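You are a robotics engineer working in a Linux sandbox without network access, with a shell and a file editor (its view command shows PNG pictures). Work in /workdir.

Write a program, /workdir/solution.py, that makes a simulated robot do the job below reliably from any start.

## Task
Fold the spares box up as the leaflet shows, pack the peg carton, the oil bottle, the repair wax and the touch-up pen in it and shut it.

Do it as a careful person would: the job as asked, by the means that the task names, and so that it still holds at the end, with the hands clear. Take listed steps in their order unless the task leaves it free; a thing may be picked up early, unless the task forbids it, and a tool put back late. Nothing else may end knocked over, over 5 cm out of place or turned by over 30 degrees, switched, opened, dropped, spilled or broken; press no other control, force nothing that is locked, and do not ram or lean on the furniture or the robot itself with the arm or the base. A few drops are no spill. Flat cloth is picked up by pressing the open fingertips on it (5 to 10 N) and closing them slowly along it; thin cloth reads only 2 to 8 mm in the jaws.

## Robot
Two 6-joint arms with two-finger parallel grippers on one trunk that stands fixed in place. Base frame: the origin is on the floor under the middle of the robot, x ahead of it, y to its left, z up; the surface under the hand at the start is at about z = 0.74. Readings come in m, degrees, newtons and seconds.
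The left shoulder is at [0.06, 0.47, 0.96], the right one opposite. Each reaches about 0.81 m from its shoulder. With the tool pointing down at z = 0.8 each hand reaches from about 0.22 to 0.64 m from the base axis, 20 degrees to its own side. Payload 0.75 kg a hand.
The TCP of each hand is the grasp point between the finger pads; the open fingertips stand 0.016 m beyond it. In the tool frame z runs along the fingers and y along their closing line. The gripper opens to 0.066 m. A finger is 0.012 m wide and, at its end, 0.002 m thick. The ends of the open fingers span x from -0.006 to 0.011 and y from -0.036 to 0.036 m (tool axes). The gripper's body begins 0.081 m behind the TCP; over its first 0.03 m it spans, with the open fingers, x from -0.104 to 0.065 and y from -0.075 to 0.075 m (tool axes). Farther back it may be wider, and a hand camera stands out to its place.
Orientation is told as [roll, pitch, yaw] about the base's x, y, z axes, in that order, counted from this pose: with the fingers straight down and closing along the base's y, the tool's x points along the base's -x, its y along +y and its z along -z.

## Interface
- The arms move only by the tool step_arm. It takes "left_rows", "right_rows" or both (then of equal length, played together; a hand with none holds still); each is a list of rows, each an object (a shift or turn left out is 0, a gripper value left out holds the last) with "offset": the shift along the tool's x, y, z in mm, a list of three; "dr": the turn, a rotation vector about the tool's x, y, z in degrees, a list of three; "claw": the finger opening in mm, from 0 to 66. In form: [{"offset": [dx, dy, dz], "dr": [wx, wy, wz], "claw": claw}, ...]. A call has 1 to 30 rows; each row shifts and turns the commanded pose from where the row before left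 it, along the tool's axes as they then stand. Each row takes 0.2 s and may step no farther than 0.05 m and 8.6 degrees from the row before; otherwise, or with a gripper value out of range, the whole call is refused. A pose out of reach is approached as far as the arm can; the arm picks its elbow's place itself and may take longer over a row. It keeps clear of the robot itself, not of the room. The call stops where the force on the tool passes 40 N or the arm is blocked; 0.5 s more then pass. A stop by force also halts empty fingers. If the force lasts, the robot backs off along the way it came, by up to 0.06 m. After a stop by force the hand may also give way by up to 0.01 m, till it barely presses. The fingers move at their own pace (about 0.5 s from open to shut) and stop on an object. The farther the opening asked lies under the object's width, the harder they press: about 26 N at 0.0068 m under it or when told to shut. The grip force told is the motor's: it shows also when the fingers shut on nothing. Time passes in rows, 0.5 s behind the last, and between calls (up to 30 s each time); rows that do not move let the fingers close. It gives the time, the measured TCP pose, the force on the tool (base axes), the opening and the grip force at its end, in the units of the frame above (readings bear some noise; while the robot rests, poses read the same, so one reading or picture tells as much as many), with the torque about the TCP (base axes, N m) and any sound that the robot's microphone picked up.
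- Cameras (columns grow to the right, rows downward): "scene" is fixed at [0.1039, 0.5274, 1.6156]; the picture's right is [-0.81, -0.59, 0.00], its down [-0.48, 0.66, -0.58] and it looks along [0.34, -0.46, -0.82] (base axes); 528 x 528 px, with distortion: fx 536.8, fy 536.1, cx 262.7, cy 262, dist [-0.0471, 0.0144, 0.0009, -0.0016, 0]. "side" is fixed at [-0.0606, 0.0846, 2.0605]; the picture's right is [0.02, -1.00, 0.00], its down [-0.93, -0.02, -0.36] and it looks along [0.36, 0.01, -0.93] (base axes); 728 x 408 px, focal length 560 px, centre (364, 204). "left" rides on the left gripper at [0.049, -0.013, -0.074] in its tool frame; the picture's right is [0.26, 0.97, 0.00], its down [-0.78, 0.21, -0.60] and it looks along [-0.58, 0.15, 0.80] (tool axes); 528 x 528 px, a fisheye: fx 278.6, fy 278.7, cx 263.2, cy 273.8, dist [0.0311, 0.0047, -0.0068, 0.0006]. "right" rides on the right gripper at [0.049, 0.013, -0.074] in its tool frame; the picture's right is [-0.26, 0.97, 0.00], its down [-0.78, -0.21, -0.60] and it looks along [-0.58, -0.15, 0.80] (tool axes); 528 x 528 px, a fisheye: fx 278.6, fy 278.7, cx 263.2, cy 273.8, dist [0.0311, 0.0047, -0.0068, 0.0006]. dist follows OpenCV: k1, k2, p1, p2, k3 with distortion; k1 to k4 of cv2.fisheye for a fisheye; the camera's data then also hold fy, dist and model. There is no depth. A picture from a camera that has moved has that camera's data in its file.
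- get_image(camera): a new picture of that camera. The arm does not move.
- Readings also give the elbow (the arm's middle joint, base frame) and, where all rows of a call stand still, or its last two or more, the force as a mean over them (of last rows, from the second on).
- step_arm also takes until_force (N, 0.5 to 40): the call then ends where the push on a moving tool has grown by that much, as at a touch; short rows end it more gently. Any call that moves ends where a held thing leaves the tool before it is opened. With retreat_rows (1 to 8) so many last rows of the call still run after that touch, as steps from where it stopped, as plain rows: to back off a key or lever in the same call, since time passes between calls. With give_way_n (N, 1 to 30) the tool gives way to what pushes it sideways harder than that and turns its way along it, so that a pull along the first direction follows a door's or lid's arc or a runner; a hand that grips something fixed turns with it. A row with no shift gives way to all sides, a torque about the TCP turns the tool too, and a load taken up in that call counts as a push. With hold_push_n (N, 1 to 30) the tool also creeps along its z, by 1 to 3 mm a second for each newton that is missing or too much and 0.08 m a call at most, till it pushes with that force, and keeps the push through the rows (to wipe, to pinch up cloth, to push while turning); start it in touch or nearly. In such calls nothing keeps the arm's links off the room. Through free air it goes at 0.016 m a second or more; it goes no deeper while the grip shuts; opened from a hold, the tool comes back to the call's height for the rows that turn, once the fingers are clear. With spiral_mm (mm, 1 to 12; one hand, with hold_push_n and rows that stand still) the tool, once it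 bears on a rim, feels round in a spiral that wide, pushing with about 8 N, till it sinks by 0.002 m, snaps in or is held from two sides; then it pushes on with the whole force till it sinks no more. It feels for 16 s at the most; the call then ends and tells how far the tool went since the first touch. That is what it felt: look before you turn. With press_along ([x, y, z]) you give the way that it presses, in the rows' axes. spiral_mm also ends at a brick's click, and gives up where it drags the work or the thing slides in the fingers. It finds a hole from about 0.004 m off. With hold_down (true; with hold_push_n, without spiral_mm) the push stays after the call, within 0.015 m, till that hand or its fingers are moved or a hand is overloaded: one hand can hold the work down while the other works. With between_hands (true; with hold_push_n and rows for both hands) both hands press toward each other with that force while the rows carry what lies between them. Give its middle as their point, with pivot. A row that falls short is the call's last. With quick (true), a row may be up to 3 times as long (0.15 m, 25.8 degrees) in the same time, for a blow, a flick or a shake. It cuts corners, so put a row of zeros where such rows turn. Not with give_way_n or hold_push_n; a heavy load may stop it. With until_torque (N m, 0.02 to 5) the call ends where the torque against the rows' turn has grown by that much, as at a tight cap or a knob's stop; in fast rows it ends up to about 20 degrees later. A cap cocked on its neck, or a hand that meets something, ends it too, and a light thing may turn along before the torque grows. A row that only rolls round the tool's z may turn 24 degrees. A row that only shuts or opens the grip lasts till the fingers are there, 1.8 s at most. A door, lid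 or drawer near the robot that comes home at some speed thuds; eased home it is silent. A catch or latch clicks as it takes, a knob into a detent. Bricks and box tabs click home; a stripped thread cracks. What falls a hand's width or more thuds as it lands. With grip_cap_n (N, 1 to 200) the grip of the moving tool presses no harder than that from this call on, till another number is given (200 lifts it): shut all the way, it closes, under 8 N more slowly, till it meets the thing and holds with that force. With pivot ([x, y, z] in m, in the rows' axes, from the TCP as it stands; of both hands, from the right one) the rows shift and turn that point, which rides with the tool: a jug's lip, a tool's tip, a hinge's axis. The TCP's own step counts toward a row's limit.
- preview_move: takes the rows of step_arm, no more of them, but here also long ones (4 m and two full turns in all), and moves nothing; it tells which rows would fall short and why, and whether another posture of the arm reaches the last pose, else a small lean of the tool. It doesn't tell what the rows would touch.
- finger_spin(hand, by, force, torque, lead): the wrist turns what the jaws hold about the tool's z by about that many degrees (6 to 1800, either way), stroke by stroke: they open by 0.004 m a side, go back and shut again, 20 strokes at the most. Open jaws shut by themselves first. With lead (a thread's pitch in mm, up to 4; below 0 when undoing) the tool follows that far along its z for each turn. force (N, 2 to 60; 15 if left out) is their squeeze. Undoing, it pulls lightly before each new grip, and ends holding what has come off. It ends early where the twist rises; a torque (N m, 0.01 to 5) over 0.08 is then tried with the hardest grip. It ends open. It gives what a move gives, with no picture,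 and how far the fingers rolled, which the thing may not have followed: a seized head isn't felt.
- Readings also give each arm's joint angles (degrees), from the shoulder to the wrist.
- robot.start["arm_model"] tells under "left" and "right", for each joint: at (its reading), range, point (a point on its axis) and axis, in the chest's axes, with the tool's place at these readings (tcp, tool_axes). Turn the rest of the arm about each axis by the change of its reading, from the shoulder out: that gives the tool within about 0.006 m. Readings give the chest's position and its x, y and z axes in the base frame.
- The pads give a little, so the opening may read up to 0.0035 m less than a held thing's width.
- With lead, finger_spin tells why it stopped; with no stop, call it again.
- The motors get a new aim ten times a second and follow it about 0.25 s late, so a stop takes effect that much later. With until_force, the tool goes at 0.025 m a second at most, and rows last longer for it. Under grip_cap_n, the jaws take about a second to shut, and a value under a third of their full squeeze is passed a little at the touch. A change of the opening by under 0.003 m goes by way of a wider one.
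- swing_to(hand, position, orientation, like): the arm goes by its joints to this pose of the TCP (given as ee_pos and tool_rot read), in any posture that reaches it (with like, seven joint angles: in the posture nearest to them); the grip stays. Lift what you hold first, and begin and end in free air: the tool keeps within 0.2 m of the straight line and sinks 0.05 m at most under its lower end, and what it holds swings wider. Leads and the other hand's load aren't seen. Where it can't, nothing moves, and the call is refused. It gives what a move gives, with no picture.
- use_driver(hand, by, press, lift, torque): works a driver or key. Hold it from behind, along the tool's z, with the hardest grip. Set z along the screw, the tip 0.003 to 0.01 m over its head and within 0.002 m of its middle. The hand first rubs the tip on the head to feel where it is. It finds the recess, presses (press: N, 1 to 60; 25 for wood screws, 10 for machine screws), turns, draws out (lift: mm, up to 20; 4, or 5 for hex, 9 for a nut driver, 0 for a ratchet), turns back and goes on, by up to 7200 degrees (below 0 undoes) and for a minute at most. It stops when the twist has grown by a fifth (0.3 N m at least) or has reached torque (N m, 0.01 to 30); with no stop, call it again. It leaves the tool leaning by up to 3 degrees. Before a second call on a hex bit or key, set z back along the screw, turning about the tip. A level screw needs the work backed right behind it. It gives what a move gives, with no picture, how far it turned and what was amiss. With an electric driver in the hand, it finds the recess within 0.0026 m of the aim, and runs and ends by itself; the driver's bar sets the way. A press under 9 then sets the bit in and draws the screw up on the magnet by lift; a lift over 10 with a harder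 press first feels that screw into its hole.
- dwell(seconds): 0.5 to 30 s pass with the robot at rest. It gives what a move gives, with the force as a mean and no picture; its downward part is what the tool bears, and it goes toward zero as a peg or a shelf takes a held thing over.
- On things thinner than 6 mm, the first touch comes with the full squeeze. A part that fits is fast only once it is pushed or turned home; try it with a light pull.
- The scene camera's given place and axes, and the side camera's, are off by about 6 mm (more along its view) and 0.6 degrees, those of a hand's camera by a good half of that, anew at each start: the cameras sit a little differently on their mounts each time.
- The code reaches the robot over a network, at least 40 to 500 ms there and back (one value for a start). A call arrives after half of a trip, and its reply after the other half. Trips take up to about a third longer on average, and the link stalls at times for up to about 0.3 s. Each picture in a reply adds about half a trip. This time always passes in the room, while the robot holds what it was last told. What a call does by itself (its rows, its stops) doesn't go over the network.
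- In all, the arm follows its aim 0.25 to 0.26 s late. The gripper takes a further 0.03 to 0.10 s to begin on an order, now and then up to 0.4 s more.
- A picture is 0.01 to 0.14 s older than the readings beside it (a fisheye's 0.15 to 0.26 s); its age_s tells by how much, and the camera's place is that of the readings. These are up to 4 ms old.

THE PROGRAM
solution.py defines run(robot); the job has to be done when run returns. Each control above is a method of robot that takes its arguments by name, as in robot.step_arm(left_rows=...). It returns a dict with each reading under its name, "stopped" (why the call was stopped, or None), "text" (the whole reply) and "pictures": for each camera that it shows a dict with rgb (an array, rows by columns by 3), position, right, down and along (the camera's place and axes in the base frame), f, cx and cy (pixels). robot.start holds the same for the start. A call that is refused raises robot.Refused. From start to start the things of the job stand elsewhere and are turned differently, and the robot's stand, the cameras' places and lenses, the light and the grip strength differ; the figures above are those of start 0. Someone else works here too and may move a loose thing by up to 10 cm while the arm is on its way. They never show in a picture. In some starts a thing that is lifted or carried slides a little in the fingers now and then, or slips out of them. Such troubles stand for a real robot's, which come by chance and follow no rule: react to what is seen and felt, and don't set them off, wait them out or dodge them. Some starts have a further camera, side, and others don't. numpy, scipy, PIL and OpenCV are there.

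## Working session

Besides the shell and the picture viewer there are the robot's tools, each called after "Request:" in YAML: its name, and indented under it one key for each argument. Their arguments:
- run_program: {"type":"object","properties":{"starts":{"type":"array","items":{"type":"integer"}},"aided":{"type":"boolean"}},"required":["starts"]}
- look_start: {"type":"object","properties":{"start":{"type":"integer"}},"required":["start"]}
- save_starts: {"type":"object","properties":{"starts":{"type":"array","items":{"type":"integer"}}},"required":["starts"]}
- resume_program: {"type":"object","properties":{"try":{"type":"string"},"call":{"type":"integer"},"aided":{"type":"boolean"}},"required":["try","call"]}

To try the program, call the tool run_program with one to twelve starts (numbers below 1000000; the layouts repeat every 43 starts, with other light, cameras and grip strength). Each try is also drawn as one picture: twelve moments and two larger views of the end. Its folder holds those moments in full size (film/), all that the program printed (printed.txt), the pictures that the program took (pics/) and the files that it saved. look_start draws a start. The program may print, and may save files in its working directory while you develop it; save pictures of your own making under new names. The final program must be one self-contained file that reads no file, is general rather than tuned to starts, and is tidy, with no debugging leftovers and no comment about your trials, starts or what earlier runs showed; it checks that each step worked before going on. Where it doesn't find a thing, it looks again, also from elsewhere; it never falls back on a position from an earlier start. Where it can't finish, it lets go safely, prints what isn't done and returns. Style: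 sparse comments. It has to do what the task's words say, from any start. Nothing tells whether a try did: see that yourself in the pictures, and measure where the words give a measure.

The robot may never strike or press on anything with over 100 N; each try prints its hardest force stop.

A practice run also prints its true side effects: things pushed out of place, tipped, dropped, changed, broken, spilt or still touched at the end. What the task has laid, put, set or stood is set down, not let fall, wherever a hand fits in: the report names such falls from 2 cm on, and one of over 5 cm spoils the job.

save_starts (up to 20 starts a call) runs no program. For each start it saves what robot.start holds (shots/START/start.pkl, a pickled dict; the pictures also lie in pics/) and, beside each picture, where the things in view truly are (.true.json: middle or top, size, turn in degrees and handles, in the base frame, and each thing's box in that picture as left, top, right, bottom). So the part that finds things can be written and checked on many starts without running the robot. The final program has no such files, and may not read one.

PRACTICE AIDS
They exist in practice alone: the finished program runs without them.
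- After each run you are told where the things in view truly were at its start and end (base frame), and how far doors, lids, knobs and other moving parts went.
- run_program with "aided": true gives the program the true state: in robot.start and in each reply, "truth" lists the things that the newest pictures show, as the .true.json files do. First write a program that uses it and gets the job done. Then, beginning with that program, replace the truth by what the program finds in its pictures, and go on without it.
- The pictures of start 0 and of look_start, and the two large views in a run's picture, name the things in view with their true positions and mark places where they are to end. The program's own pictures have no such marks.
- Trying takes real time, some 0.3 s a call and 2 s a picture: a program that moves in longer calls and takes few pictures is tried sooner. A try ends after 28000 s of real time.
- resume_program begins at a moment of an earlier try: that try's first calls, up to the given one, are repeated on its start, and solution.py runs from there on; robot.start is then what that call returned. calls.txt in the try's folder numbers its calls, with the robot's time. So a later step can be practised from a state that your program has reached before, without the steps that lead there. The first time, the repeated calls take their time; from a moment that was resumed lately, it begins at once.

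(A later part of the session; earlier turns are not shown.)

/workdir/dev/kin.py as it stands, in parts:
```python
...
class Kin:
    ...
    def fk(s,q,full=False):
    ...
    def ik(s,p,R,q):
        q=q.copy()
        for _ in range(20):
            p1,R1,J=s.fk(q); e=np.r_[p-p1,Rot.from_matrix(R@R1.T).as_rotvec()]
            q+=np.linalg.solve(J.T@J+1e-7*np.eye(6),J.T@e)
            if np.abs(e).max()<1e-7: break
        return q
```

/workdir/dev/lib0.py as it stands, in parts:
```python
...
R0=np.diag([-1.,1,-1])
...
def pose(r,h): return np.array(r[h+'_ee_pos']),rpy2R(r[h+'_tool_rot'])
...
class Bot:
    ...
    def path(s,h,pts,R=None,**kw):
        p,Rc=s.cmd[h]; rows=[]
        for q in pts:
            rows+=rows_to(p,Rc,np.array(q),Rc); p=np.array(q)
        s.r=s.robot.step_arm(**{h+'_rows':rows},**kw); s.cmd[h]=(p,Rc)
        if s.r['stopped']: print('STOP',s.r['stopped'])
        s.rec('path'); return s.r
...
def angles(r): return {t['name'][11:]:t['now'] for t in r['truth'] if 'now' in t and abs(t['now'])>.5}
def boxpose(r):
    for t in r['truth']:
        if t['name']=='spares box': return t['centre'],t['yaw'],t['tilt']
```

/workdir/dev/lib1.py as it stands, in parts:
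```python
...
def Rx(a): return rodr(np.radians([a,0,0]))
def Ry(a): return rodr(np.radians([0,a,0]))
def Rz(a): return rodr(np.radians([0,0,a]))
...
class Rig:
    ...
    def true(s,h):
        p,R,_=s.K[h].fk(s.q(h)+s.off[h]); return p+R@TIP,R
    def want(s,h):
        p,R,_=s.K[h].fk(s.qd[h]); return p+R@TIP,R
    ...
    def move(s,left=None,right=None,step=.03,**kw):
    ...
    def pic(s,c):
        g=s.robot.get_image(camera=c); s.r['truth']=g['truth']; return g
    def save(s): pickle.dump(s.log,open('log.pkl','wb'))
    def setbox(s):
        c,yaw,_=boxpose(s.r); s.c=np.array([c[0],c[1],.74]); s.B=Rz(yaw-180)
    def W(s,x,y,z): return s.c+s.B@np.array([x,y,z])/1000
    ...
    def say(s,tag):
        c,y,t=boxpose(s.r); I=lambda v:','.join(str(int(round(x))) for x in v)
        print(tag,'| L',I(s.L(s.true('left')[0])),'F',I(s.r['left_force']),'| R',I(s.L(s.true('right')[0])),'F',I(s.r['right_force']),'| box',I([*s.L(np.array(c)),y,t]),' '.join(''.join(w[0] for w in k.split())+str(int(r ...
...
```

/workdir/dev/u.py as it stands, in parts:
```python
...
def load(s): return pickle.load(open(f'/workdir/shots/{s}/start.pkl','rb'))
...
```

Request:
run_program:
  starts: [0]
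  aided: true

```text
start 0: the program ran to its end; ended at 132 s after 66 calls; force stops 0; side effects: spares is still touched; picture: runs/008_start0/film.png
truly, at the start (base frame, m): spares box middle [0.433, 0.044, 0.741], turned 166.0 degrees; peg carton middle [0.334, 0.289, 0.753], turned -97.0 degrees; spares box inside top [0.433, 0.042, 0.743], turned 166.0 degrees; oil bottle middle [0.425, 0.281, 0.753], turned -155.0 degrees; repair wax middle [0.241, 0.292, 0.751], turned -103.0 degrees; touch-up pen middle [0.543, 0.294, 0.748], turned 3.0 degrees; screw-in leg middle [0.35, 0.462, 0.789], turned -90.0 degrees; screw-in leg middle [0.35, 0.375, 0.789], turned -90.0 degrees; spares box right back ear middle [0.297, -0.025, 0.741], turned to 0.0 degrees (shut 90.0, open 0.0); spares box right side middle [0.321, 0.072, 0.741], turned to 0.0 degrees (shut 90.0, open 0.0); screw-in leg middle [0.26, 0.462, 0.789], turned -90.0 degrees; screw-in leg middle [0.26, 0.375, 0.789], turned -90.0 degrees; spares box right lid wing middle [0.283, -0.124, 0.741], turned to 0.0 degrees (shut 90.0, open 0.0); spares box back wall middle [0.409, -0.054, 0.741], turned to -0.0 degrees (shut 90.0, open 0.0); orange locking pin middle [0.44, 0.465, 0.759], turned -90.0 degrees; orange locking pin middle [0.44, 0.415, 0.759], turned -90.0 degrees
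truly, at the end (base frame, m): spares box middle [0.443, 0.043, 0.741], turned 169.0 degrees; peg carton middle [0.334, 0.289, 0.753], turned -97.0 degrees; spares box inside top [0.443, 0.042, 0.743], turned 169.0 degrees; oil bottle middle [0.425, 0.281, 0.753], turned -155.0 degrees; repair wax middle [0.241, 0.292, 0.751], turned -103.0 degrees; touch-up pen middle [0.543, 0.294, 0.748], turned 3.0 degrees; spares box front wall middle [0.463, 0.142, 0.742], turned to 0.1 degrees (shut 90.0, open 0.0); spares box right side middle [0.33, 0.066, 0.742], turned to 0.2 degrees (shut 90.0, open 0.0); spares box wall top middle [0.468, 0.169, 0.742], turned to -0.0 degrees (shut 90.0, open 0.0); spares box right back ear middle [0.31, -0.032, 0.742], turned to 0.1 degrees (shut 90.0, open 0.0); spares box inner wall middle [0.474, 0.196, 0.742], turned to -0.0 degrees (shut 90.0, open 0.0); spares box right front ear middle [0.35, 0.167, 0.742], turned to 0.2 degrees (shut 90.0, open 0.0); spares box left front ear middle [0.577, 0.121, 0.742], turned to 0.2 degrees (shut 90.0, open 0.0); spares box left side middle [0.557, 0.021, 0.742], turned to 0.1 degrees (shut 90.0, open 0.0); spares box back wall middle [0.423, -0.055, 0.742], turned to 0.0 degrees (shut 90.0, open 0.0); spares box right lid wing middle [0.301, -0.131, 0.742], turned to 0.0 degrees (shut 90.0, open 0.0)
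truly, parts that move: spares box right back ear turns from 90 (shut) to 0 (open) degrees: 0 at the start, 0 to 0.1 on the way, 0.1 at the end; spares box right side turns from 90 (shut) to 0 (open) degrees: 0 at the start, 0 to 0.6 on the way, 0.2 at the end; spares box right lid wing turns from 90 (shut) to 0 (open) degrees: 0 at the start, 0 to 0 on the way, 0 at the end; spares box back wall turns from 90 (shut) to 0 (open) degrees: -0 at the start, -0 to 0.1 on the way, 0 at the end; spares box front wall turns from 90 (shut) to 0 (open) degrees: -0 at the start, -0 to 0.1 on the way, 0.1 at the end; spares box wall top turns from 90 (shut) to 0 (open) degrees: -0 at the start, -0 to -0 on the way, -0 at the end; spares box inner wall turns from 90 (shut) to 0 (open) degrees: 0 at the start, 0 to 0 on the way, -0 at the end; spares box right front ear turns from 90 (shut) to 0 (open) degrees: -0 at the start, -0 to 0.2 on the way, 0.2 at the end
7 15 3 [-143.9    0.8] 0.5 [-138.9    2.5] [-0.6, 0.2, 0.9] 0 [-135.7    3.8] 0 [-134.2    8.2] 0 [-0.4, 0.6, -2.2] 0
7 15 8 [-143.     1.2] 0.8 [-133.8    3.9] [-1.0, -1.7, 0.3] 0 [-130.4    5.1] 0 [-129.3    9.9] 0 [0.3, 2.3, -2.2] 0
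7 35 3 [-142.3    2.5] 2.0 [-138.9    4.3] [0.0, 0.8, -0.9] 0 [-134.8    6.8] 0.6 [-134.2   12.6] 0.6 [1.9, 1.7, -1.4] 0.6
7 35 8 [-141.6    3.7] 1.5 [-137.7    5.1] [-0.4, 1.9, 0.2] 0.6 [-129.2    8.8] 0.6 [-129.    14.5] 0.6 [1.1, 1.4, -2.6] 0.6
15 15 3 [-144.4    1.8] 1.9 [-139.2    3. ] [0.8, 2.7, -0.5] 0.6 [-134.3    5.2] 0.6 [-134.3   10.6] 0.6 [0.0, 0.9, -1.8] 0.6
15 15 8 [-139.3    3.9] 1.9 [-132.2    5.6] [0.4, 2.0, -0.8] 0.6 [-130.     7.4] 0.6 [-128.8   12. ] 0.6 [0.3, 1.2, -3.2] 0.6
15 35 3 [-142.1    4.3] 2.1 [-139.9    5.3] [0.1, 1.9, -1.2] 0.6 [-134.1   10.6] 0.6 [-133.3   16.5] 0.6 [1.5, 1.8, -2.7] 0.6
15 35 8 [-140.7    4. ] 2.1 [-132.     6.6] [-0.5, 0.7, -0.7] 0 [-130.2   13.4] 0 [-129.1   17. ] 0 [0.8, 1.6, -2.6] 0
30 0 3 [-144.1    0.6] 2.2 [-138.     3.9] [0.9, 3.7, -0.7] 0 [-136.7    7. ] 0 [-135.6   10.4] 0 [0.7, 4.5, -2.2] 0
30 0 8 [-140.9   -0.2] 0.7 [-134.3    4. ] [0.3, 1.7, -0.4] 0 [-131.7    7.2] 0 [-129.7    9.8] 0 [0.7, 3.6, -2.5] 0
30 25 3 [-142.2    3.6] 0.9 [-137.5    5.6] [1.3, 1.6, -1.5] 0 [-134.7   10.9] 0 [-132.9   14.7] 0 [1.5, 3.5, -2.0] 0
30 25 8 [-140.2    3. ] 1.5 [-132.3    6.4] [0.7, 2.2, -2.2] 0 [-129.9   12.1] 0 [-128.1   17.2] 0 [0.1, 3.3, -3.0] 0
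```

```bash
cd /workdir && cat > /tmp/e.py <<'E'
import sys,re; sys.path.insert(0,'/workdir/dev')
from fit0 import *
L=pickle.load(open('/workdir/runs/006_start0/log.pkl','rb')); K=Kin(load(0),'right')
np.set_printoptions(precision=2); h='right'; qp=None
for e in L[:22]:
    r=e['r']; qc=e['qc'][h]; q=K.ik(*pose(r,h),qc); J=K.fk(q)[2]
    tau=J.T@np.r_[r.get(h+'_mean force',r[h+'_force']),r[h+'_wrist_torque']]
    if qp is not None: print(r['time'],'dq',np.degrees(q-qp).round(1),'q-qc',np.degrees(q-qc),'tau',tau.round(1))
    qp=q
print(np.degrees(q))
E
python3 /tmp/e.py
```

```text
7.0 dq [ 0.   0.  -0.  -0.1  0.1  0.1] q-qc [ 0.18 -0.71 -0.05 -0.19  0.12  0.34] tau [ 0.2 -0.2 -0.2  0.1 -0.1  0. ]
9.1 dq [-0.   0.1 -0.   0.2 -0.1 -0.2] q-qc [ 0.16 -0.62 -0.08  0.04  0.07  0.11] tau [ 0.1 -0.5 -0.3  0.  -0.   0. ]
11.2 dq [ 0.   0.1 -0.  -0.   0.1  0. ] q-qc [ 0.17 -0.56 -0.1  -0.    0.13  0.15] tau [-0.1 -0.6 -0.1  0.   0.1  0. ]
13.3 dq [ 0.1  4.3 -3.6 -0.1 -1.1  0.4] q-qc [-0.25 -0.61  0.22  0.7   0.46 -0.55] tau [-0.2 -0.6  0.5  0.   0.4  0. ]
14.4 dq [ 0.   0.8 -0.1 -0.6 -0.7  0.6] q-qc [-0.22 -0.57  0.2   0.44  0.43 -0.29] tau [-0.1  0.2  1.   0.   0.6  0. ]
15.5 dq [ 0.   0.1 -0.1 -0.2 -0.2  0.3] q-qc [-0.21 -0.72  0.14  0.3   0.43 -0.12] tau [-0.  -0.6  0.1  0.   0.2  0. ]
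16.6 dq [ 0.   0.3  0.   0.  -0.1 -0. ] q-qc [-0.19 -0.63  0.18  0.44  0.51 -0.27] tau [ 0.3 -0.3  0.9  0.1  0.6  0. ]
18.1 dq [-0.5  0.1 -0.2  0.9 -0.1 -1.4] q-qc [ 0.2  -0.62  0.37 -0.17 -0.01  0.35] tau [-0.5 -0.4  0.4 -0.1  0.3 -0. ]
19.4 dq [-0.4  0.1 -0.1  0.4 -0.  -0.9] q-qc [ 0.14 -0.66  0.46 -0.15 -0.17  0.1 ] tau [-0.2  0.1  0.8 -0.   0.4 -0. ]
20.6 dq [-0.   0.1 -0.3  0.2  0.1 -0.3] q-qc [ 0.45 -0.62  0.39 -0.37 -0.17  0.49] tau [ 0.5 -0.3  0.7  0.   0.4 -0. ]
21.7 dq [-0.1 -0.   0.   0.4 -0.1 -0.5] q-qc [ 0.67 -0.73  0.62 -0.35 -0.41  0.69] tau [ 0.3 -0.6  0.   0.   0.1 -0. ]
23.5 dq [-0.3  0.1 -0.4  0.5  1.2 -0.7] q-qc [ 0.37  0.67  0.08 -0.02  0.24  0.14] tau [ 0.   0.2 -0.2  0.  -0.1  0. ]
24.7 dq [-0.3 -0.2 -0.1  0.6  0.6 -0.8] q-qc [ 0.1   1.28 -0.14  0.45  0.41 -0.48] tau [ 0.   0.7 -0.1 -0.  -0.2 -0. ]
26.2 dq [ 0.  -0.8  0.1  0.2  0.5 -0.3] q-qc [ 0.11  1.17 -0.19  0.43  0.18 -0.49] tau [-0.4  0.6 -0.3 -0.1 -0.3 -0. ]
27.4 dq [ 0.  -0.5  0.  -0.   0.8 -0. ] q-qc [ 0.15  1.4  -0.21  0.18  0.23 -0.26] tau [-0.   0.9  0.4 -0.   0.  -0. ]
30.5 dq [-1.8 -0.5 -1.   2.3  1.1 -3.8] q-qc [ 0.18  1.37  0.18  0.21 -0.06 -0.3 ] tau [ 0.3  1.3  0.8  0.   0.2 -0. ]
32.1 dq [ 1.1  0.9  1.  -2.1 -2.2  2.9] q-qc [-0.2  -0.63 -0.54  0.34  0.48 -0.5 ] tau [ 0.1 -0.4 -0.2  0.   0.   0. ]
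34.8 dq [-1.9 -1.4 -1.6  2.9  3.5 -4.2] q-qc [0.25 1.21 0.15 0.01 0.29 0.18] tau [ 0.6  1.2  0.4  0.1 -0.  -0. ]
36.9 dq [ 1.9  1.1  1.7 -3.3 -3.3  4.6] q-qc [-0.1  -0.61 -0.44 -0.32  0.25  0.29] tau [ 0.2 -0.3 -0.3  0.  -0.1 -0. ]
40.7 dq [-4.  -1.2 -2.8  5.4  4.  -8.5] q-qc [ 0.15 -0.03  0.67  0.04 -0.26 -0.02] tau [0.4 0.2 0.6 0.1 0.3 0. ]
43.2 dq [ 4.   1.3  2.7 -4.8 -3.8  7.9] q-qc [-0.09 -0.49 -0.56  0.28  0.5  -0.28] tau [ 0.2 -0.7 -0.5  0.  -0.1 -0. ]
[ 62.67  42.44  85.6   -7.41  25.63 -10.39]
```

```bash
cd /workdir && sed -i 's/^FR=.*/FR=np.radians([.2,.92,.45,.25,.3,.3]); SAG=np.radians([0,.3,0,0,.15,0])/' dev/lib1.py; cat dev/lib0.py dev/kin.py dev/lib1.py > solution.py; cat >> solution.py <<'E'
def run(robot):
    g=Rig(robot,dict(right=[0.2,0.2,-0.3,-0.2,0,1.0],left=[-0.9,-0.4,0.3,2.7,-0.2,-1.4])); g.setbox(); W=g.W; B=g.B
    RL=B@Rx(-40)@Rz(-90)@R0; RR=B@Ry(-10)@Rx(25)@Rz(90)@R0
    g.move(left=[dict(p=W(0,150,200),R=RL,c=50),dict(p=W(0,55,30))],right=[dict(p=W(-115,-40,200),R=RR),dict(p=W(-115,-40,40))])
    g.move(left=[dict(p=W(0,55,8)),dict(F=[0,0,-10],n=3)],step=.008)
    g.pic('right')
    A=lambda:angles(g.r).get('right side',0)
    for sc,lean in [(7,15),(7,35),(15,15),(15,35),(30,0),(30,25)]:
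      for push in [6,14]:
        g.setbox()
        RR=B@Ry(-sc)@Rx(lean)@Rz(90)@R0
        ey=RR[:,1]*np.sign(RR[:,1]@B[:,0]); fy=ey*.033
        def tip(x,z): return W(x,-20,z+6*np.sin(np.radians(lean)))+fy
        P=lambda:g.L(g.true('right')[0]-ey*g.r['right_grip_width']/2)[[0,2]]
        g.move(right=[dict(p=tip(-147,15),R=RR,c=66),dict(p=tip(-147,-4),step=.004)]); o=[P(),g.r['right_force'][2]]
        x=P()[0]; tr=-140-x+push; p=g.want('right')[0]
        g.move(right=[dict(c=66-2*tr*k/4,p=p-[0,0,ey[2]*tr*k/4000]) for k in range(1,5)]); o+=[P(),g.r['right_force'],A()]
        p=g.want('right')[0]
        g.move(right=[dict(p=p+B@[0,0,.007])],step=.001); o+=[P(),A()]
        g.move(right=[dict(p=p+B@[.001,0,.014])],step=.001); o+=[P(),A(),g.r['right_force']]
        g.move(right=[dict(c=66),dict(p=tip(-155,10))],step=.01); o+=[A()]
        print(sc,lean,push,*o,g.L(np.array(boxpose(g.r)[0]))[:2])
        if A()>1.5:
            g.move(right=[dict(p=tip(-155,25)),dict(p=tip(-130,25)),dict(p=tip(-130,-4),step=.005),dict(p=tip(-130,25))],step=.01); print('flat',A())
    g.pic('right');g.pic('scene');g.pic('left')
    g.save()
E
```

```text
(no output)
```

Request:
run_program:
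  starts: [0]
  aided: true

```text
start 0: the program ran to its end; ended at 141 s after 66 calls; force stops 0; side effects: spares is still touched; picture: runs/009_start0/film.png
truly, at the start (base frame, m): spares box middle [0.433, 0.044, 0.741], turned 166.0 degrees; peg carton middle [0.334, 0.289, 0.753], turned -97.0 degrees; spares box inside top [0.433, 0.042, 0.743], turned 166.0 degrees; oil bottle middle [0.425, 0.281, 0.753], turned -155.0 degrees; repair wax middle [0.241, 0.292, 0.751], turned -103.0 degrees; touch-up pen middle [0.543, 0.294, 0.748], turned 3.0 degrees; screw-in leg middle [0.35, 0.462, 0.789], turned -90.0 degrees; screw-in leg middle [0.35, 0.375, 0.789], turned -90.0 degrees; spares box right back ear middle [0.297, -0.025, 0.741], turned to 0.0 degrees (shut 90.0, open 0.0); spares box right side middle [0.321, 0.072, 0.741], turned to 0.0 degrees (shut 90.0, open 0.0); screw-in leg middle [0.26, 0.462, 0.789], turned -90.0 degrees; screw-in leg middle [0.26, 0.375, 0.789], turned -90.0 degrees; spares box right lid wing middle [0.283, -0.124, 0.741], turned to 0.0 degrees (shut 90.0, open 0.0); spares box back wall middle [0.409, -0.054, 0.741], turned to -0.0 degrees (shut 90.0, open 0.0); orange locking pin middle [0.44, 0.465, 0.759], turned -90.0 degrees; orange locking pin middle [0.44, 0.415, 0.759], turned -90.0 degrees
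truly, at the end (base frame, m): spares box middle [0.449, 0.045, 0.741], turned 171.0 degrees; peg carton middle [0.334, 0.289, 0.753], turned -97.0 degrees; spares box inside top [0.448, 0.044, 0.743], turned 171.0 degrees; oil bottle middle [0.425, 0.281, 0.753], turned -155.0 degrees; repair wax middle [0.241, 0.292, 0.751], turned -103.0 degrees; touch-up pen middle [0.543, 0.294, 0.748], turned 3.0 degrees; spares box front wall middle [0.465, 0.145, 0.742], turned to 0.1 degrees (shut 90.0, open 0.0); spares box right side middle [0.335, 0.064, 0.741], turned to 0.0 degrees (shut 90.0, open 0.0); spares box wall top middle [0.469, 0.172, 0.742], turned to -0.0 degrees (shut 90.0, open 0.0); spares box right back ear middle [0.319, -0.035, 0.742], turned to 0.1 degrees (shut 90.0, open 0.0); spares box inner wall middle [0.474, 0.199, 0.742], turned to -0.0 degrees (shut 90.0, open 0.0); spares box right front ear middle [0.351, 0.165, 0.742], turned to 0.1 degrees (shut 90.0, open 0.0); spares box left front ear middle [0.579, 0.128, 0.742], turned to 0.0 degrees (shut 90.0, open 0.0); spares box left side middle [0.563, 0.027, 0.742], turned to 0.1 degrees (shut 90.0, open 0.0); spares box back wall middle [0.433, -0.054, 0.742], turned to 0.0 degrees (shut 90.0, open 0.0); spares box right lid wing middle [0.313, -0.134, 0.742], turned to 0.0 degrees (shut 90.0, open 0.0)
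truly, parts that move: spares box right back ear turns from 90 (shut) to 0 (open) degrees: 0 at the start, 0 to 0.1 on the way, 0.1 at the end; spares box right side turns from 90 (shut) to 0 (open) degrees: 0 at the start, 0 to 5.5 on the way, 0 at the end; spares box right lid wing turns from 90 (shut) to 0 (open) degrees: 0 at the start, 0 to 0 on the way, 0 at the end; spares box back wall turns from 90 (shut) to 0 (open) degrees: -0 at the start, -0 to -0 on the way, 0 at the end; spares box front wall turns from 90 (shut) to 0 (open) degrees: -0 at the start, -0 to 0.1 on the way, 0.1 at the end; spares box wall top turns from 90 (shut) to 0 (open) degrees: -0 at the start, -0 to -0 on the way, -0 at the end; spares box inner wall turns from 90 (shut) to 0 (open) degrees: 0 at the start, 0 to 0 on the way, -0 at the end; spares box right front ear turns from 90 (shut) to 0 (open) degrees: -0 at the start, -0 to 0.1 on the way, 0.1 at the end
7 15 6 [-146.2    0.3] 3.6 [-138.8    0.5] [-2.1, -1.3, 0.6] 0 [-133.1    6.7] 1.3 [-132.6   13.2] 1.3 [1.5, 2.2, -2.1] 1.3 [1.  0.2]
7 15 14 [-146.9    0.5] 2.2 [-136.5    0.2] [-4.7, -3.9, 6.7] 0 [-136.7    4. ] 4.4 [-125.5   11.7] 1.0 [0.6, 0.8, -2.9] 1.0 [2.9 0.7]
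7 35 6 [-147.2    2.5] 6.7 [-139.1    2.5] [-2.8, -4.0, 4.9] 0.8 [-131.4    9.7] 1.3 [-132.    15.5] 1.3 [0.8, 3.0, -2.8] 1.3 [1.  0.2]
7 35 14 [-145.4    2.5] 8.1 [-138.3    2.6] [-5.9, -7.4, 7.0] 0.7 [-138.2    7. ] 5.5 [-126.1   13.8] 0.7 [1.8, 2.0, -2.9] 0.7 [1.9 0.4]
15 15 6 [-148.1    0.5] 5.1 [-139.3    1.7] [-1.4, 0.7, 0.9] 0.7 [-136.     6.6] 0.6 [-134.8   15.4] 0.6 [1.5, 4.0, -2.0] 0.6 [0. 0.]
15 15 14 [-143.9    0.8] 1.8 [-136.     0.7] [-3.5, -3.3, 3.8] 0 [-128.6    6.8] 0 [-128.4   14.4] 0 [1.5, 2.3, -1.7] 0 [2.7 1.6]
15 35 6 [-147.2    2.7] 3.4 [-139.     2.9] [-3.4, -5.5, 6.1] 0 [-132.7   10.9] 0.9 [-132.9   16.2] 0.9 [0.7, 2.1, -2.5] 0.9 [1.  0.2]
15 35 14 [-145.4    3. ] 3.4 [-136.4    3. ] [-3.8, -5.5, 5.9] 0 [-127.1   12.3] 1.0 [-127.5   19.3] 1.0 [1.1, 3.1, -3.1] 1.0 [2.8 1.6]
30 0 6 [-147.7   -0.2] 1.3 [-135.8    2.7] [-1.1, -3.4, 3.8] 0 [-136.     6.2] 0 [-137.   12.] 0 [1.2, 5.6, -2.1] 0 [0. 0.]
30 0 14 [-147.5   -0.5] 3.3 [-128.8    2.6] [-1.7, -4.0, 4.2] 0 [-128.1    6.4] 0 [-127.8   10.6] 0 [1.3, 3.8, -2.1] 0 [0. 0.]
30 25 6 [-148.     2.3] 1.8 [-139.3    2.2] [-2.6, -2.9, 2.7] 0 [-135.   11.] 0 [-134.    16.7] 0 [1.2, 3.2, -2.6] 0 [1.  0.2]
30 25 14 [-145.9    2.3] 1.8 [-128.9    4.8] [-1.6, -5.6, 7.4] 0 [-129.2   11.6] 0 [-129.    16.8] 0 [1.5, 3.3, -2.9] 0 [0. 0.]
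```

```bash
cd /workdir && cat dev/lib0.py dev/kin.py dev/lib1.py > solution.py; cat >> solution.py <<'E'
def run(robot):
    g=Rig(robot,dict(right=[0.2,0.2,-0.3,-0.2,0,1.0],left=[-0.9,-0.4,0.3,2.7,-0.2,-1.4])); g.setbox(); W=g.W; B=g.B
    RL=B@Rx(-40)@Rz(-90)@R0; RR=B@Ry(-10)@Rx(25)@Rz(90)@R0
    g.move(left=[dict(p=W(0,150,200),R=RL,c=64),dict(p=W(10,25,30))],right=[dict(p=W(-115,-80,200),R=RR),dict(p=W(-115,-60,40))])
    g.move(left=[dict(p=W(10,25,8)),dict(F=[0,0,-14],n=3)],step=.008)
    g.pic('right')
    A=lambda:angles(g.r).get('right side',0)
    sc,lean,push=7,33,18
    g.setbox()
    RR=B@Ry(-sc)@Rx(lean)@Rz(90)@R0
    ey=RR[:,1]*np.sign(RR[:,1]@B[:,0])
    def tip(x,z): return W(x,-20,z+6*np.sin(np.radians(lean)))+ey*g.claw['right']/2000
    P=lambda:g.L(g.true('right')[0]-ey*g.r['right_grip_width']/2)[[0,2]]
    g.move(right=[dict(p=tip(-147,15),R=RR,c=66),dict(p=tip(-147,-4),step=.004)])
    x=P()[0]; tr=8; p=g.want('right')[0]
    g.move(right=[dict(c=66-2*tr*k/2,p=p-[0,0,ey[2]*tr*k/2000]) for k in range(1,3)])
    for x,z in [(-125,-4),(-120,-1),(-117,3),(-115,7),(-115,12),(-115,18),(-115,24),(-150,10),(-150,2)]:
        g.move(right=[dict(p=tip(x,z))],step=.002 if x>-140 else .01); print(P(),end=' '); g.say(f'{x} {z}')
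    g.setbox()
    def arc(a): return dict(p=tip(-91.5-38*np.cos(np.radians(a)),0+36*np.sin(np.radians(a))))
    for a in [60,90,110,130,150,170]:
        g.move(right=[arc(b) for b in range(5,a+1,5)]); g.say(f'arc {a}')
        g.move(right=[arc(b) for b in range(a,9,-10)]); g.say(f'  back')
    g.r=robot.dwell(seconds=10); g.say('10s')
    g.r=robot.dwell(seconds=30); g.say('30s')
    g.pic('right');g.pic('scene');g.pic('left')
    g.save()
E
```

```text
(no output)
```

Request:
run_program:
  starts: [0]
  aided: true

```text
start 0: the program ran to its end; ended at 124 s after 32 calls; force stops 0; side effects: spares is still touched; spares right side is still touched; picture: runs/010_start0/film.png
truly, at the start (base frame, m): spares box middle [0.433, 0.044, 0.741], turned 166.0 degrees; peg carton middle [0.334, 0.289, 0.753], turned -97.0 degrees; spares box inside top [0.433, 0.042, 0.743], turned 166.0 degrees; oil bottle middle [0.425, 0.281, 0.753], turned -155.0 degrees; repair wax middle [0.241, 0.292, 0.751], turned -103.0 degrees; touch-up pen middle [0.543, 0.294, 0.748], turned 3.0 degrees; screw-in leg middle [0.35, 0.462, 0.789], turned -90.0 degrees; screw-in leg middle [0.35, 0.375, 0.789], turned -90.0 degrees; spares box right back ear middle [0.297, -0.025, 0.741], turned to 0.0 degrees (shut 90.0, open 0.0); spares box right side middle [0.321, 0.072, 0.741], turned to 0.0 degrees (shut 90.0, open 0.0); screw-in leg middle [0.26, 0.462, 0.789], turned -90.0 degrees; screw-in leg middle [0.26, 0.375, 0.789], turned -90.0 degrees; spares box right lid wing middle [0.283, -0.124, 0.741], turned to 0.0 degrees (shut 90.0, open 0.0); spares box back wall middle [0.409, -0.054, 0.741], turned to -0.0 degrees (shut 90.0, open 0.0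); orange locking pin middle [0.44, 0.465, 0.759], turned -90.0 degrees; orange locking pin middle [0.44, 0.415, 0.759], turned -90.0 degrees
truly, at the end (base frame, m): spares box middle [0.435, 0.042, 0.741], turned 166.0 degrees; peg carton middle [0.334, 0.289, 0.753], turned -97.0 degrees; spares box inside top [0.435, 0.04, 0.743], turned 166.0 degrees; oil bottle middle [0.425, 0.281, 0.753], turned -155.0 degrees; repair wax middle [0.241, 0.292, 0.751], turned -103.0 degrees; touch-up pen middle [0.543, 0.294, 0.748], turned 3.0 degrees; spares box right side middle [0.323, 0.07, 0.741], turned to -0.0 degrees (shut 90.0, open 0.0); spares box front wall middle [0.46, 0.14, 0.742], turned to 0.0 degrees (shut 90.0, open 0.0); spares box right back ear middle [0.299, -0.027, 0.741], turned to 0.1 degrees (shut 90.0, open 0.0); spares box wall top middle [0.466, 0.166, 0.742], turned to -0.0 degrees (shut 90.0, open 0.0); spares box left side middle [0.547, 0.014, 0.741], turned to 0.0 degrees (shut 90.0, open 0.0); spares box inner wall middle [0.473, 0.192, 0.742], turned to -0.0 degrees (shut 90.0, open 0.0); spares box left front ear middle [0.572, 0.113, 0.742], turned to 0.0 degrees (shut 90.0, open 0.0); spares box back wall middle [0.411, -0.056, 0.741], turned to 0.0 degrees (shut 90.0, open 0.0); spares box right front ear middle [0.348, 0.169, 0.741], turned to 0.0 degrees (shut 90.0, open 0.0); spares box left back ear middle [0.523, -0.083, 0.742], turned to 0.0 degrees (shut 90.0, open 0.0)
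truly, parts that move: spares box right back ear turns from 90 (shut) to 0 (open) degrees: 0 at the start, 0 to 0.1 on the way, 0.1 at the end; spares box right side turns from 90 (shut) to 0 (open) degrees: 0 at the start, 0 to 5.8 on the way, -0 at the end; spares box right lid wing turns from 90 (shut) to 0 (open) degrees: 0 at the start, 0 to 0 on the way, 0 at the end; spares box back wall turns from 90 (shut) to 0 (open) degrees: -0 at the start, -0 to -0 on the way, 0 at the end; spares box front wall turns from 90 (shut) to 0 (open) degrees: -0 at the start, -0 to -0 on the way, 0 at the end; spares box wall top turns from 90 (shut) to 0 (open) degrees: -0 at the start, -0 to -0 on the way, -0 at the end; spares box left side turns from 90 (shut) to 0 (open) degrees: 0 at the start, 0 to 0 on the way, 0 at the end; spares box inner wall turns from 90 (shut) to 0 (open) degrees: 0 at the start, 0 to 0 on the way, -0 at the end
[-139.3    2.1] -125 -4 | L 10,26,8 F -5,5,23 | R -114,-16,5 F -5,-8,8 | box 0,0,1,166,0 
[-139.1    2.3] -120 -1 | L 10,25,8 F -5,5,24 | R -114,-16,5 F -4,-1,-1 | box 0,0,1,166,0 
[-139.1    4.8] -117 3 | L 10,25,8 F -4,2,24 | R -114,-16,8 F -3,2,-4 | box 0,0,1,166,0 rs3
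[-138.6    7.1] -115 7 | L 10,25,8 F -4,2,23 | R -113,-16,10 F -4,2,-4 | box 1,0,1,166,0 rs6
[-111.2   16.6] -115 12 | L 11,25,8 F -4,4,24 | R -86,-20,20 F 1,1,-2 | box 1,-1,1,166,0 
[-112.1   23.3] -115 18 | L 11,25,8 F -4,4,24 | R -87,-19,26 F 1,3,-3 | box 1,-1,1,166,0 
[-112.2   29.5] -115 24 | L 11,25,8 F -5,4,24 | R -87,-19,32 F 0,3,-2 | box 1,-1,1,166,0 
[-151.3   13.9] -150 10 | L 11,25,8 F -4,4,24 | R -126,-19,17 F 0,0,1 | box 1,-1,1,166,0 
[-151.6    3.5] -150 2 | L 11,25,8 F -3,4,25 | R -127,-21,6 F -1,-3,1 | box 1,-1,1,166,0 
arc 60 | L 10,26,8 F -4,5,25 | R -86,-19,38 F 0,1,-2 | box 0,0,1,166,0 
  back | L 10,26,8 F -3,3,25 | R -105,-20,12 F 0,1,2 | box 0,0,1,166,0 
arc 90 | L 10,26,8 F -4,4,24 | R -67,-19,47 F -2,-2,0 | box 0,0,1,166,0 
  back | L 10,26,8 F -3,3,23 | R -106,-20,13 F 1,1,1 | box 0,0,1,166,0 
arc 110 | L 10,26,8 F -4,3,24 | R -56,-19,39 F -3,-3,1 | box 0,0,1,166,0 
  back | L 10,26,8 F -4,3,25 | R -105,-19,12 F 1,0,1 | box 0,0,1,166,0 
arc 130 | L 10,26,8 F -2,2,24 | R -44,-19,33 F -1,-3,2 | box 0,0,1,166,0 
  back | L 10,26,8 F -3,3,24 | R -106,-21,10 F 0,-2,1 | box 0,0,1,166,0 
arc 150 | L 10,26,8 F -2,3,24 | R -35,-18,23 F -2,-2,1 | box 0,0,1,166,0 
  back | L 10,26,8 F -3,2,24 | R -104,-20,12 F 1,0,1 | box 0,0,1,166,0 
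arc 170 | L 10,26,8 F -2,2,25 | R -30,-18,12 F -1,-2,1 | box 0,0,1,166,0 
  back | L 10,26,8 F -3,2,23 | R -105,-20,10 F 0,0,1 | box 0,0,1,166,0 
10s | L 10,26,8 F -2,3,24 | R -106,-21,8 F 0,1,1 | box 0,0,1,166,0 
30s | L 10,26,8 F -2,2,23 | R -106,-21,8 F 0,-2,3 | box 0,0,1,166,0
```

```bash
cd /workdir && sed -i 's/^KP=.*/KP=np.array([55,265,240,40,125,10.])/' dev/lib1.py; cat dev/lib0.py dev/kin.py dev/lib1.py > solution.py; cat >> solution.py <<'E'
def run(robot):
    g=Rig(robot,dict(right=[0.2,0.2,-0.3,-0.2,0,1.0],left=[-0.9,-0.4,0.3,2.7,-0.2,-1.4])); g.setbox(); W=g.W; B=g.B
    lean=25
    Rr=lambda sc:B@Ry(-sc)@Rx(lean)@Rz(90)@R0
    EY=lambda R:R[:,1]*np.sign(R[:,1]@B[:,0])
    dz=6*np.sin(np.radians(lean))
    RL=B@Rx(-40)@Rz(-90)@R0; RR=Rr(3.5)
    g.move(right=[dict(p=W(-115,0,200),R=RR),dict(p=W(-112,0,30))])
    g.pic('right')
    g.move(right=[dict(p=W(-112,0,dz+1),step=.006),dict(F=[0,0,-16],n=3)]); g.say('down')
    g.move(right=[dict(c=45,F=[0,0,-16],n=4)],grip_cap_n=10); g.say('pinch'); print(g.r['right_grip_width'],g.r['right_finger_force'])
    w=g.r['right_grip_width']; piv=g.true('right')[0]+EY(RR)*w/2
    for a in [0,-4,-8,-12,-16,-22,-28]:
        R=Rr(a); g.move(right=[dict(p=piv-EY(R)*w/2,R=R,F=[0,0,-16],n=3)]); print(g.r['right_grip_width'],g.r['right_finger_force'],g.r['right_wrist_torque'],end=' '); g.say(a)
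    g.move(right=[dict(p=g.want('right')[0]+[0,0,.003],n=2)]);g.move(right=[dict(c=66)],grip_cap_n=200); g.say('open')
    RR=B@Ry(-12)@Rx(33)@Rz(90)@R0; ey=EY(RR)
    g.setbox()
    def tip(x,z): return W(x,-25,z+3)+ey*g.claw['right']/2000
    g.move(right=[dict(p=tip(-150,40),R=RR)])
    g.move(left=[dict(p=W(0,150,200),R=RL,c=64),dict(p=W(10,45,30))])
    g.move(left=[dict(p=W(10,45,8)),dict(F=[0,0,-8],n=3)],step=.008)
    g.move(right=[dict(p=tip(-150,3),R=RR)],step=.01)
    def arc(a): return dict(p=tip(-91.5-36*np.cos(np.radians(a)),0+34*np.sin(np.radians(a))))
    for a in [60,90,110,130,150,170]:
        g.move(right=[arc(b) for b in range(5,a+1,5)]); g.say(f'arc {a}')
        g.move(right=[arc(b) for b in range(a,9,-10)]); g.say(f'  back')
    g.r=robot.dwell(seconds=10); g.say('10s')
    g.r=robot.dwell(seconds=30); g.say('30s')
    g.pic('right');g.pic('scene');g.pic('left')
    g.save()
E
```

```text
(no output)
```

Request:
run_program:
  starts: [0]
  aided: true

```text
start 0: the program ran to its end; ended at 134 s after 35 calls; force stops 0; side effects: spares is still touched; spares right side is still touched; picture: runs/011_start0/film.png
truly, at the start (base frame, m): spares box middle [0.433, 0.044, 0.741], turned 166.0 degrees; peg carton middle [0.334, 0.289, 0.753], turned -97.0 degrees; spares box inside top [0.433, 0.042, 0.743], turned 166.0 degrees; oil bottle middle [0.425, 0.281, 0.753], turned -155.0 degrees; repair wax middle [0.241, 0.292, 0.751], turned -103.0 degrees; touch-up pen middle [0.543, 0.294, 0.748], turned 3.0 degrees; screw-in leg middle [0.35, 0.462, 0.789], turned -90.0 degrees; screw-in leg middle [0.35, 0.375, 0.789], turned -90.0 degrees; spares box right back ear middle [0.297, -0.025, 0.741],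 turned to 0.0 degrees (shut 90.0, open 0.0); spares box right side middle [0.321, 0.072, 0.741], turned to 0.0 degrees (shut 90.0, open 0.0); screw-in leg middle [0.26, 0.462, 0.789], turned -90.0 degrees; screw-in leg middle [0.26, 0.375, 0.789], turned -90.0 degrees; spares box right lid wing middle [0.283, -0.124, 0.741], turned to 0.0 degrees (shut 90.0, open 0.0); spares box back wall middle [0.409, -0.054, 0.741], turned to -0.0 degrees (shut 90.0, open 0.0); orange locking pin middle [0.44, 0.465, 0.759], turned -90.0 degrees; orange locking pin middle [0.44, 0.415, 0.759], turned -90.0 degrees
truly, at the end (base frame, m): spares box middle [0.435, 0.044, 0.741], turned 166.0 degrees; peg carton middle [0.334, 0.289, 0.753], turned -97.0 degrees; spares box inside top [0.434, 0.042, 0.743], turned 166.0 degrees; oil bottle middle [0.425, 0.281, 0.753], turned -155.0 degrees; repair wax middle [0.241, 0.292, 0.751], turned -103.0 degrees; touch-up pen middle [0.543, 0.294, 0.748], turned 3.0 degrees; spares box right side middle [0.322, 0.072, 0.741], turned to -0.0 degrees (shut 90.0, open 0.0); spares box front wall middle [0.459, 0.142, 0.742], turned to 0.1 degrees (shut 90.0, open 0.0); spares box wall top middle [0.466, 0.169, 0.742], turned to -0.0 degrees (shut 90.0, open 0.0); spares box right back ear middle [0.298, -0.025, 0.742], turned to 0.1 degrees (shut 90.0, open 0.0); spares box inner wall middle [0.472, 0.195, 0.742], turned to -0.0 degrees (shut 90.0, open 0.0); spares box left front ear middle [0.571, 0.116, 0.742], turned to 0.0 degrees (shut 90.0, open 0.0); spares box left side middle [0.547, 0.016, 0.742], turned to 0.0 degrees (shut 90.0, open 0.0); spares box back wall middle [0.41, -0.054, 0.741], turned to 0.0 degrees (shut 90.0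, open 0.0); spares box right front ear middle [0.347, 0.171, 0.742], turned to 0.1 degrees (shut 90.0, open 0.0); spares box right lid wing middle [0.284, -0.124, 0.742], turned to 0.0 degrees (shut 90.0, open 0.0)
truly, parts that move: spares box right back ear turns from 90 (shut) to 0 (open) degrees: 0 at the start, 0 to 0.1 on the way, 0.1 at the end; spares box right side turns from 90 (shut) to 0 (open) degrees: 0 at the start, 0 to 14 on the way, -0 at the end; spares box right lid wing turns from 90 (shut) to 0 (open) degrees: 0 at the start, 0 to 0.1 on the way, 0 at the end; spares box back wall turns from 90 (shut) to 0 (open) degrees: -0 at the start, -0 to 0.1 on the way, 0 at the end; spares box right front ear turns from 90 (shut) to 0 (open) degrees: -0 at the start, -0 to 0.1 on the way, 0.1 at the end; spares box front wall turns from 90 (shut) to 0 (open) degrees: -0 at the start, -0 to 0.1 on the way, 0.1 at the end; spares box wall top turns from 90 (shut) to 0 (open) degrees: -0 at the start, -0 to -0 on the way, -0 at the end; spares box inner wall turns from 90 (shut) to 0 (open) degrees: 0 at the start, 0 to 0 on the way, -0 at the end
down | L -183,361,239 F 0,0,0 | R -113,-3,3 F -4,-9,25 | box 0,0,1,166,0 
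pinch | L -183,361,239 F 0,-1,0 | R -122,-2,2 F -8,-11,29 | box -6,2,1,166,0 
0.048 5.5
0.048 5.9 [-0.13, -0.43, 0.12] 0 | L -183,361,239 F 1,-1,0 | R -122,-2,4 F 2,5,14 | box -6,2,1,166,0 rs2
0.0476 5.2 [-0.15, -0.6, -0.05] -4 | L -183,361,239 F 0,0,-1 | R -121,-2,5 F -2,-3,19 | box -6,2,1,166,0 rs7
0.0476 5.4 [-0.17, -0.6, -0.12] -8 | L -183,361,239 F 0,0,0 | R -121,-2,7 F -3,-4,20 | box -6,2,1,166,0 rs10
0.0476 4.3 [-0.2, -0.65, -0.05] -12 | L -183,361,239 F 0,0,-1 | R -121,-2,8 F -5,-5,20 | box -6,2,1,166,0 rs14
0.0449 0.1 [-0.12, -0.44, -0.01] -16 | L -183,361,239 F 1,0,0 | R -119,-2,10 F -2,-2,19 | box -6,2,1,166,0 
0.0445 0.1 [-0.12, -0.39, 0.0] -22 | L -183,361,239 F 0,0,-1 | R -117,-2,12 F -2,-4,20 | box -6,2,1,166,0 
0.0441 0.1 [-0.07, -0.33, -0.01] -28 | L -183,361,239 F 0,0,1 | R -116,-2,14 F -1,-3,21 | box -6,2,1,166,0 
open | L -183,361,239 F 1,0,0 | R -119,1,21 F 0,0,0 | box -2,4,2,166,0 
arc 60 | L 13,46,8 F -4,4,18 | R -78,-24,40 F 1,-1,-2 | box 3,-2,1,166,0 
  back | L 13,46,8 F -4,4,18 | R -96,-25,14 F 0,-1,1 | box 3,-2,1,166,0 
arc 90 | L 13,46,8 F -5,3,19 | R -59,-25,46 F -2,-2,0 | box 3,-2,1,166,0 
  back | L 13,46,8 F -3,4,17 | R -96,-25,16 F 0,1,1 | box 3,-2,1,166,0 
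arc 110 | L 13,46,8 F -4,3,17 | R -47,-25,41 F -1,-3,1 | box 3,-2,1,166,0 
  back | L 13,46,8 F -2,3,18 | R -96,-24,17 F 1,1,1 | box 3,-2,1,166,0 
arc 130 | L 14,46,8 F -2,2,18 | R -37,-24,36 F -2,-3,0 | box 3,-2,1,166,0 
  back | L 14,46,8 F -3,3,18 | R -95,-25,16 F 0,0,1 | box 3,-2,1,166,0 
arc 150 | L 14,46,8 F -2,4,18 | R -28,-24,28 F -3,-2,1 | box 3,-3,1,166,0 
  back | L 14,45,8 F -2,3,18 | R -95,-26,17 F 0,0,1 | box 3,-3,1,166,0 
arc 170 | L 14,45,8 F -2,2,17 | R -25,-22,18 F -1,-1,0 | box 3,-3,1,166,0 
  back | L 14,45,8 F -2,2,18 | R -96,-24,16 F 0,1,1 | box 3,-3,1,166,0 
10s | L 14,45,8 F -1,2,17 | R -97,-26,14 F 0,-1,1 | box 4,-3,1,166,0 
30s | L 14,45,8 F -2,2,18 | R -97,-27,12 F 0,-1,4 | box 4,-3,1,166,0
```

```bash
cd /workdir && python3 - <<'E'
s=open('solution.py').read()
s=s.replace("RR=Rr(3.5)","RR=Rr(1.5)").replace("W(-112,0","W(-110,0").replace("dict(c=45,","dict(c=30,").replace("grip_cap_n=10","grip_cap_n=11").replace("[0,-4,-8,-12,-16,-22,-28]","[-2,-6,-10,-14,-18,-23,-28]").replace("g.say('down')","print(g.r['right_wrist_torque']); g.say('down')")
s=s.replace("g.move(right=[dict(p=g.want('right')[0]+[0,0,.003],n=2)]);g.move(right=[dict(c=66)],grip_cap_n=200); g.say('open')","g.move(right=[dict(c=66,F=[0,0,-16],n=3),dict(p=g.want('right')[0]+[0,0,.003],n=2)],grip_cap_n=200); g.say('open')\n    if angles(g.r).get('right side',0)<3: return")
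open('solution.py','w').write(s)
E
```

```text
(no output)
```

Request:
run_program:
  starts: [0]
  aided: true

```text
start 0: the program ran to its end; ended at 27 s after 12 calls; force stops 0; side effects: spares is still touched; picture: runs/012_start0/film.png
truly, at the start (base frame, m): spares box middle [0.433, 0.044, 0.741], turned 166.0 degrees; peg carton middle [0.334, 0.289, 0.753], turned -97.0 degrees; spares box inside top [0.433, 0.042, 0.743], turned 166.0 degrees; oil bottle middle [0.425, 0.281, 0.753], turned -155.0 degrees; repair wax middle [0.241, 0.292, 0.751], turned -103.0 degrees; touch-up pen middle [0.543, 0.294, 0.748], turned 3.0 degrees; screw-in leg middle [0.35, 0.462, 0.789], turned -90.0 degrees; screw-in leg middle [0.35, 0.375, 0.789], turned -90.0 degrees; spares box right back ear middle [0.297, -0.025, 0.741], turned to 0.0 degrees (shut 90.0, open 0.0); spares box right side middle [0.321, 0.072, 0.741], turned to 0.0 degrees (shut 90.0, open 0.0); screw-in leg middle [0.26, 0.462, 0.789], turned -90.0 degrees; screw-in leg middle [0.26, 0.375, 0.789], turned -90.0 degrees; spares box right lid wing middle [0.283, -0.124, 0.741], turned to 0.0 degrees (shut 90.0, open 0.0); spares box back wall middle [0.409, -0.054, 0.741], turned to -0.0 degrees (shut 90.0, open 0.0); orange locking pin middle [0.44, 0.465, 0.759], turned -90.0 degrees; orange locking pin middle [0.44, 0.415, 0.759], turned -90.0 degrees
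truly, at the end (base frame, m): spares box middle [0.436, 0.047, 0.741], turned 166.0 degrees; peg carton middle [0.334, 0.289, 0.753], turned -97.0 degrees; spares box inside top [0.436, 0.045, 0.743], turned 166.0 degrees; oil bottle middle [0.425, 0.281, 0.753], turned -155.0 degrees; repair wax middle [0.241, 0.292, 0.751], turned -103.0 degrees; touch-up pen middle [0.543, 0.294, 0.748], turned 3.0 degrees; spares box right side middle [0.324, 0.076, 0.742], turned to 0.2 degrees (shut 90.0, open 0.0); spares box right back ear middle [0.299, -0.022, 0.742], turned to 0.2 degrees (shut 90.0, open 0.0); spares box right front ear middle [0.35, 0.175, 0.742], turned to 0.0 degrees (shut 90.0, open 0.0); spares box back wall middle [0.411, -0.051, 0.741], turned to 0.0 degrees (shut 90.0, open 0.0); spares box front wall middle [0.461, 0.145, 0.742], turned to 0.3 degrees (shut 90.0, open 0.0); spares box wall top middle [0.468, 0.171, 0.742], turned to -0.0 degrees (shut 90.0, open 0.0); spares box right lid wing middle [0.285, -0.12, 0.742], turned to 0.1 degrees (shut 90.0, open 0.0); spares box inner wall middle [0.474, 0.197, 0.742], turned to -0.0 degrees (shut 90.0, open 0.0); screw-in leg middle [0.35, 0.462, 0.789], turned -90.0 degrees; screw-in leg middle [0.35, 0.375, 0.789], turned -90.0 degrees
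truly, parts that move: spares box right back ear turns from 90 (shut) to 0 (open) degrees: 0 at the start, 0 to 0.2 on the way, 0.2 at the end; spares box right side turns from 90 (shut) to 0 (open) degrees: 0 at the start, 0 to 9.4 on the way, 0.2 at the end; spares box right lid wing turns from 90 (shut) to 0 (open) degrees: 0 at the start, 0 to 0.1 on the way, 0.1 at the end; spares box back wall turns from 90 (shut) to 0 (open) degrees: -0 at the start, -0 to 0.1 on the way, 0 at the end; spares box right front ear turns from 90 (shut) to 0 (open) degrees: -0 at the start, -0 to -0 on the way, 0 at the end; spares box front wall turns from 90 (shut) to 0 (open) degrees: -0 at the start, -0 to 0.3 on the way, 0.3 at the end; spares box wall top turns from 90 (shut) to 0 (open) degrees: -0 at the start, -0 to -0 on the way, -0 at the end; spares box inner wall turns from 90 (shut) to 0 (open) degrees: 0 at the start, 0 to 0 on the way, -0 at the end
[-0.25, -0.69, -0.22]
down | L -183,361,239 F 0,0,0 | R -110,-3,3 F -4,-6,23 | box 1,1,1,166,0 
pinch | L -183,361,239 F 0,-1,0 | R -108,-3,3 F -4,-8,24 | box 1,1,1,166,0 
0.0608 9.5
0.0608 9.8 [-0.13, -0.69, -0.18] -2 | L -183,361,239 F 1,-1,0 | R -108,-3,5 F -2,-2,19 | box 1,1,1,166,0 rs4
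0.0608 8.9 [-0.21, -0.74, -0.23] -6 | L -183,361,239 F 0,0,0 | R -107,-3,6 F -3,-2,19 | box 1,1,1,166,0 rs9
0.0394 0.2 [0.0, -0.35, 0.05] -10 | L -183,361,239 F 0,0,0 | R -99,-4,7 F 1,1,16 | box -1,1,1,166,0 
0.03 0.1 [-0.01, -0.35, 0.02] -14 | L -183,361,239 F 0,0,-1 | R -96,-5,7 F 0,0,15 | box -4,0,1,166,0 
0.03 0.1 [0.03, -0.31, 0.06] -18 | L -183,361,239 F -1,0,0 | R -95,-5,8 F 2,0,15 | box -4,0,1,166,0 
0.0296 0.1 [0.07, -0.33, 0.03] -23 | L -183,361,239 F -1,0,0 | R -95,-5,10 F 2,2,15 | box -4,-1,1,166,0 
0.0296 0.1 [0.07, -0.27, 0.01] -28 | L -183,361,239 F 0,0,1 | R -95,-6,11 F 3,1,15 | box -5,-1,1,166,0 
  !! right hand out of reach, approached as far as the arm can row 1 (row 1: the arm can't take that pose from this posture; short by 0.0 m and 4.0 degrees)
open | L -183,361,239 F 1,0,0 | R -103,-1,19 F -2,-1,7 | box 2,4,1,166,0
```

```bash
cd /workdir && python3 - <<'E'
s=open('solution.py').read()
s=s.replace("RR=Rr(1.5)","RR=Rr(2.8)").replace("lean=25","lean=18").replace("grip_cap_n=11","grip_cap_n=10")
a=s.index("    for a in [-2,-6"); b=s.index("    g.move(right=[dict(c=66,F=")
s=s[:a]+"""    g.move(right=[dict(p=piv-EY(Rr(a))*w/2,R=Rr(a),F=[0,0,-16]) for a in [-3,-9,-15,-21,-27]]); print(g.r['right_grip_width'],g.r['right_finger_force'],g.r['right_wrist_torque'],end=' '); g.say('rock')
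"""+s[b:]
s=s.replace("g.want('right')[0]+[0,0,.003]","g.want('right')[0]+[0,-.003,.003]")
open('solution.py','w').write(s)
E
```

```text
(no output)
```

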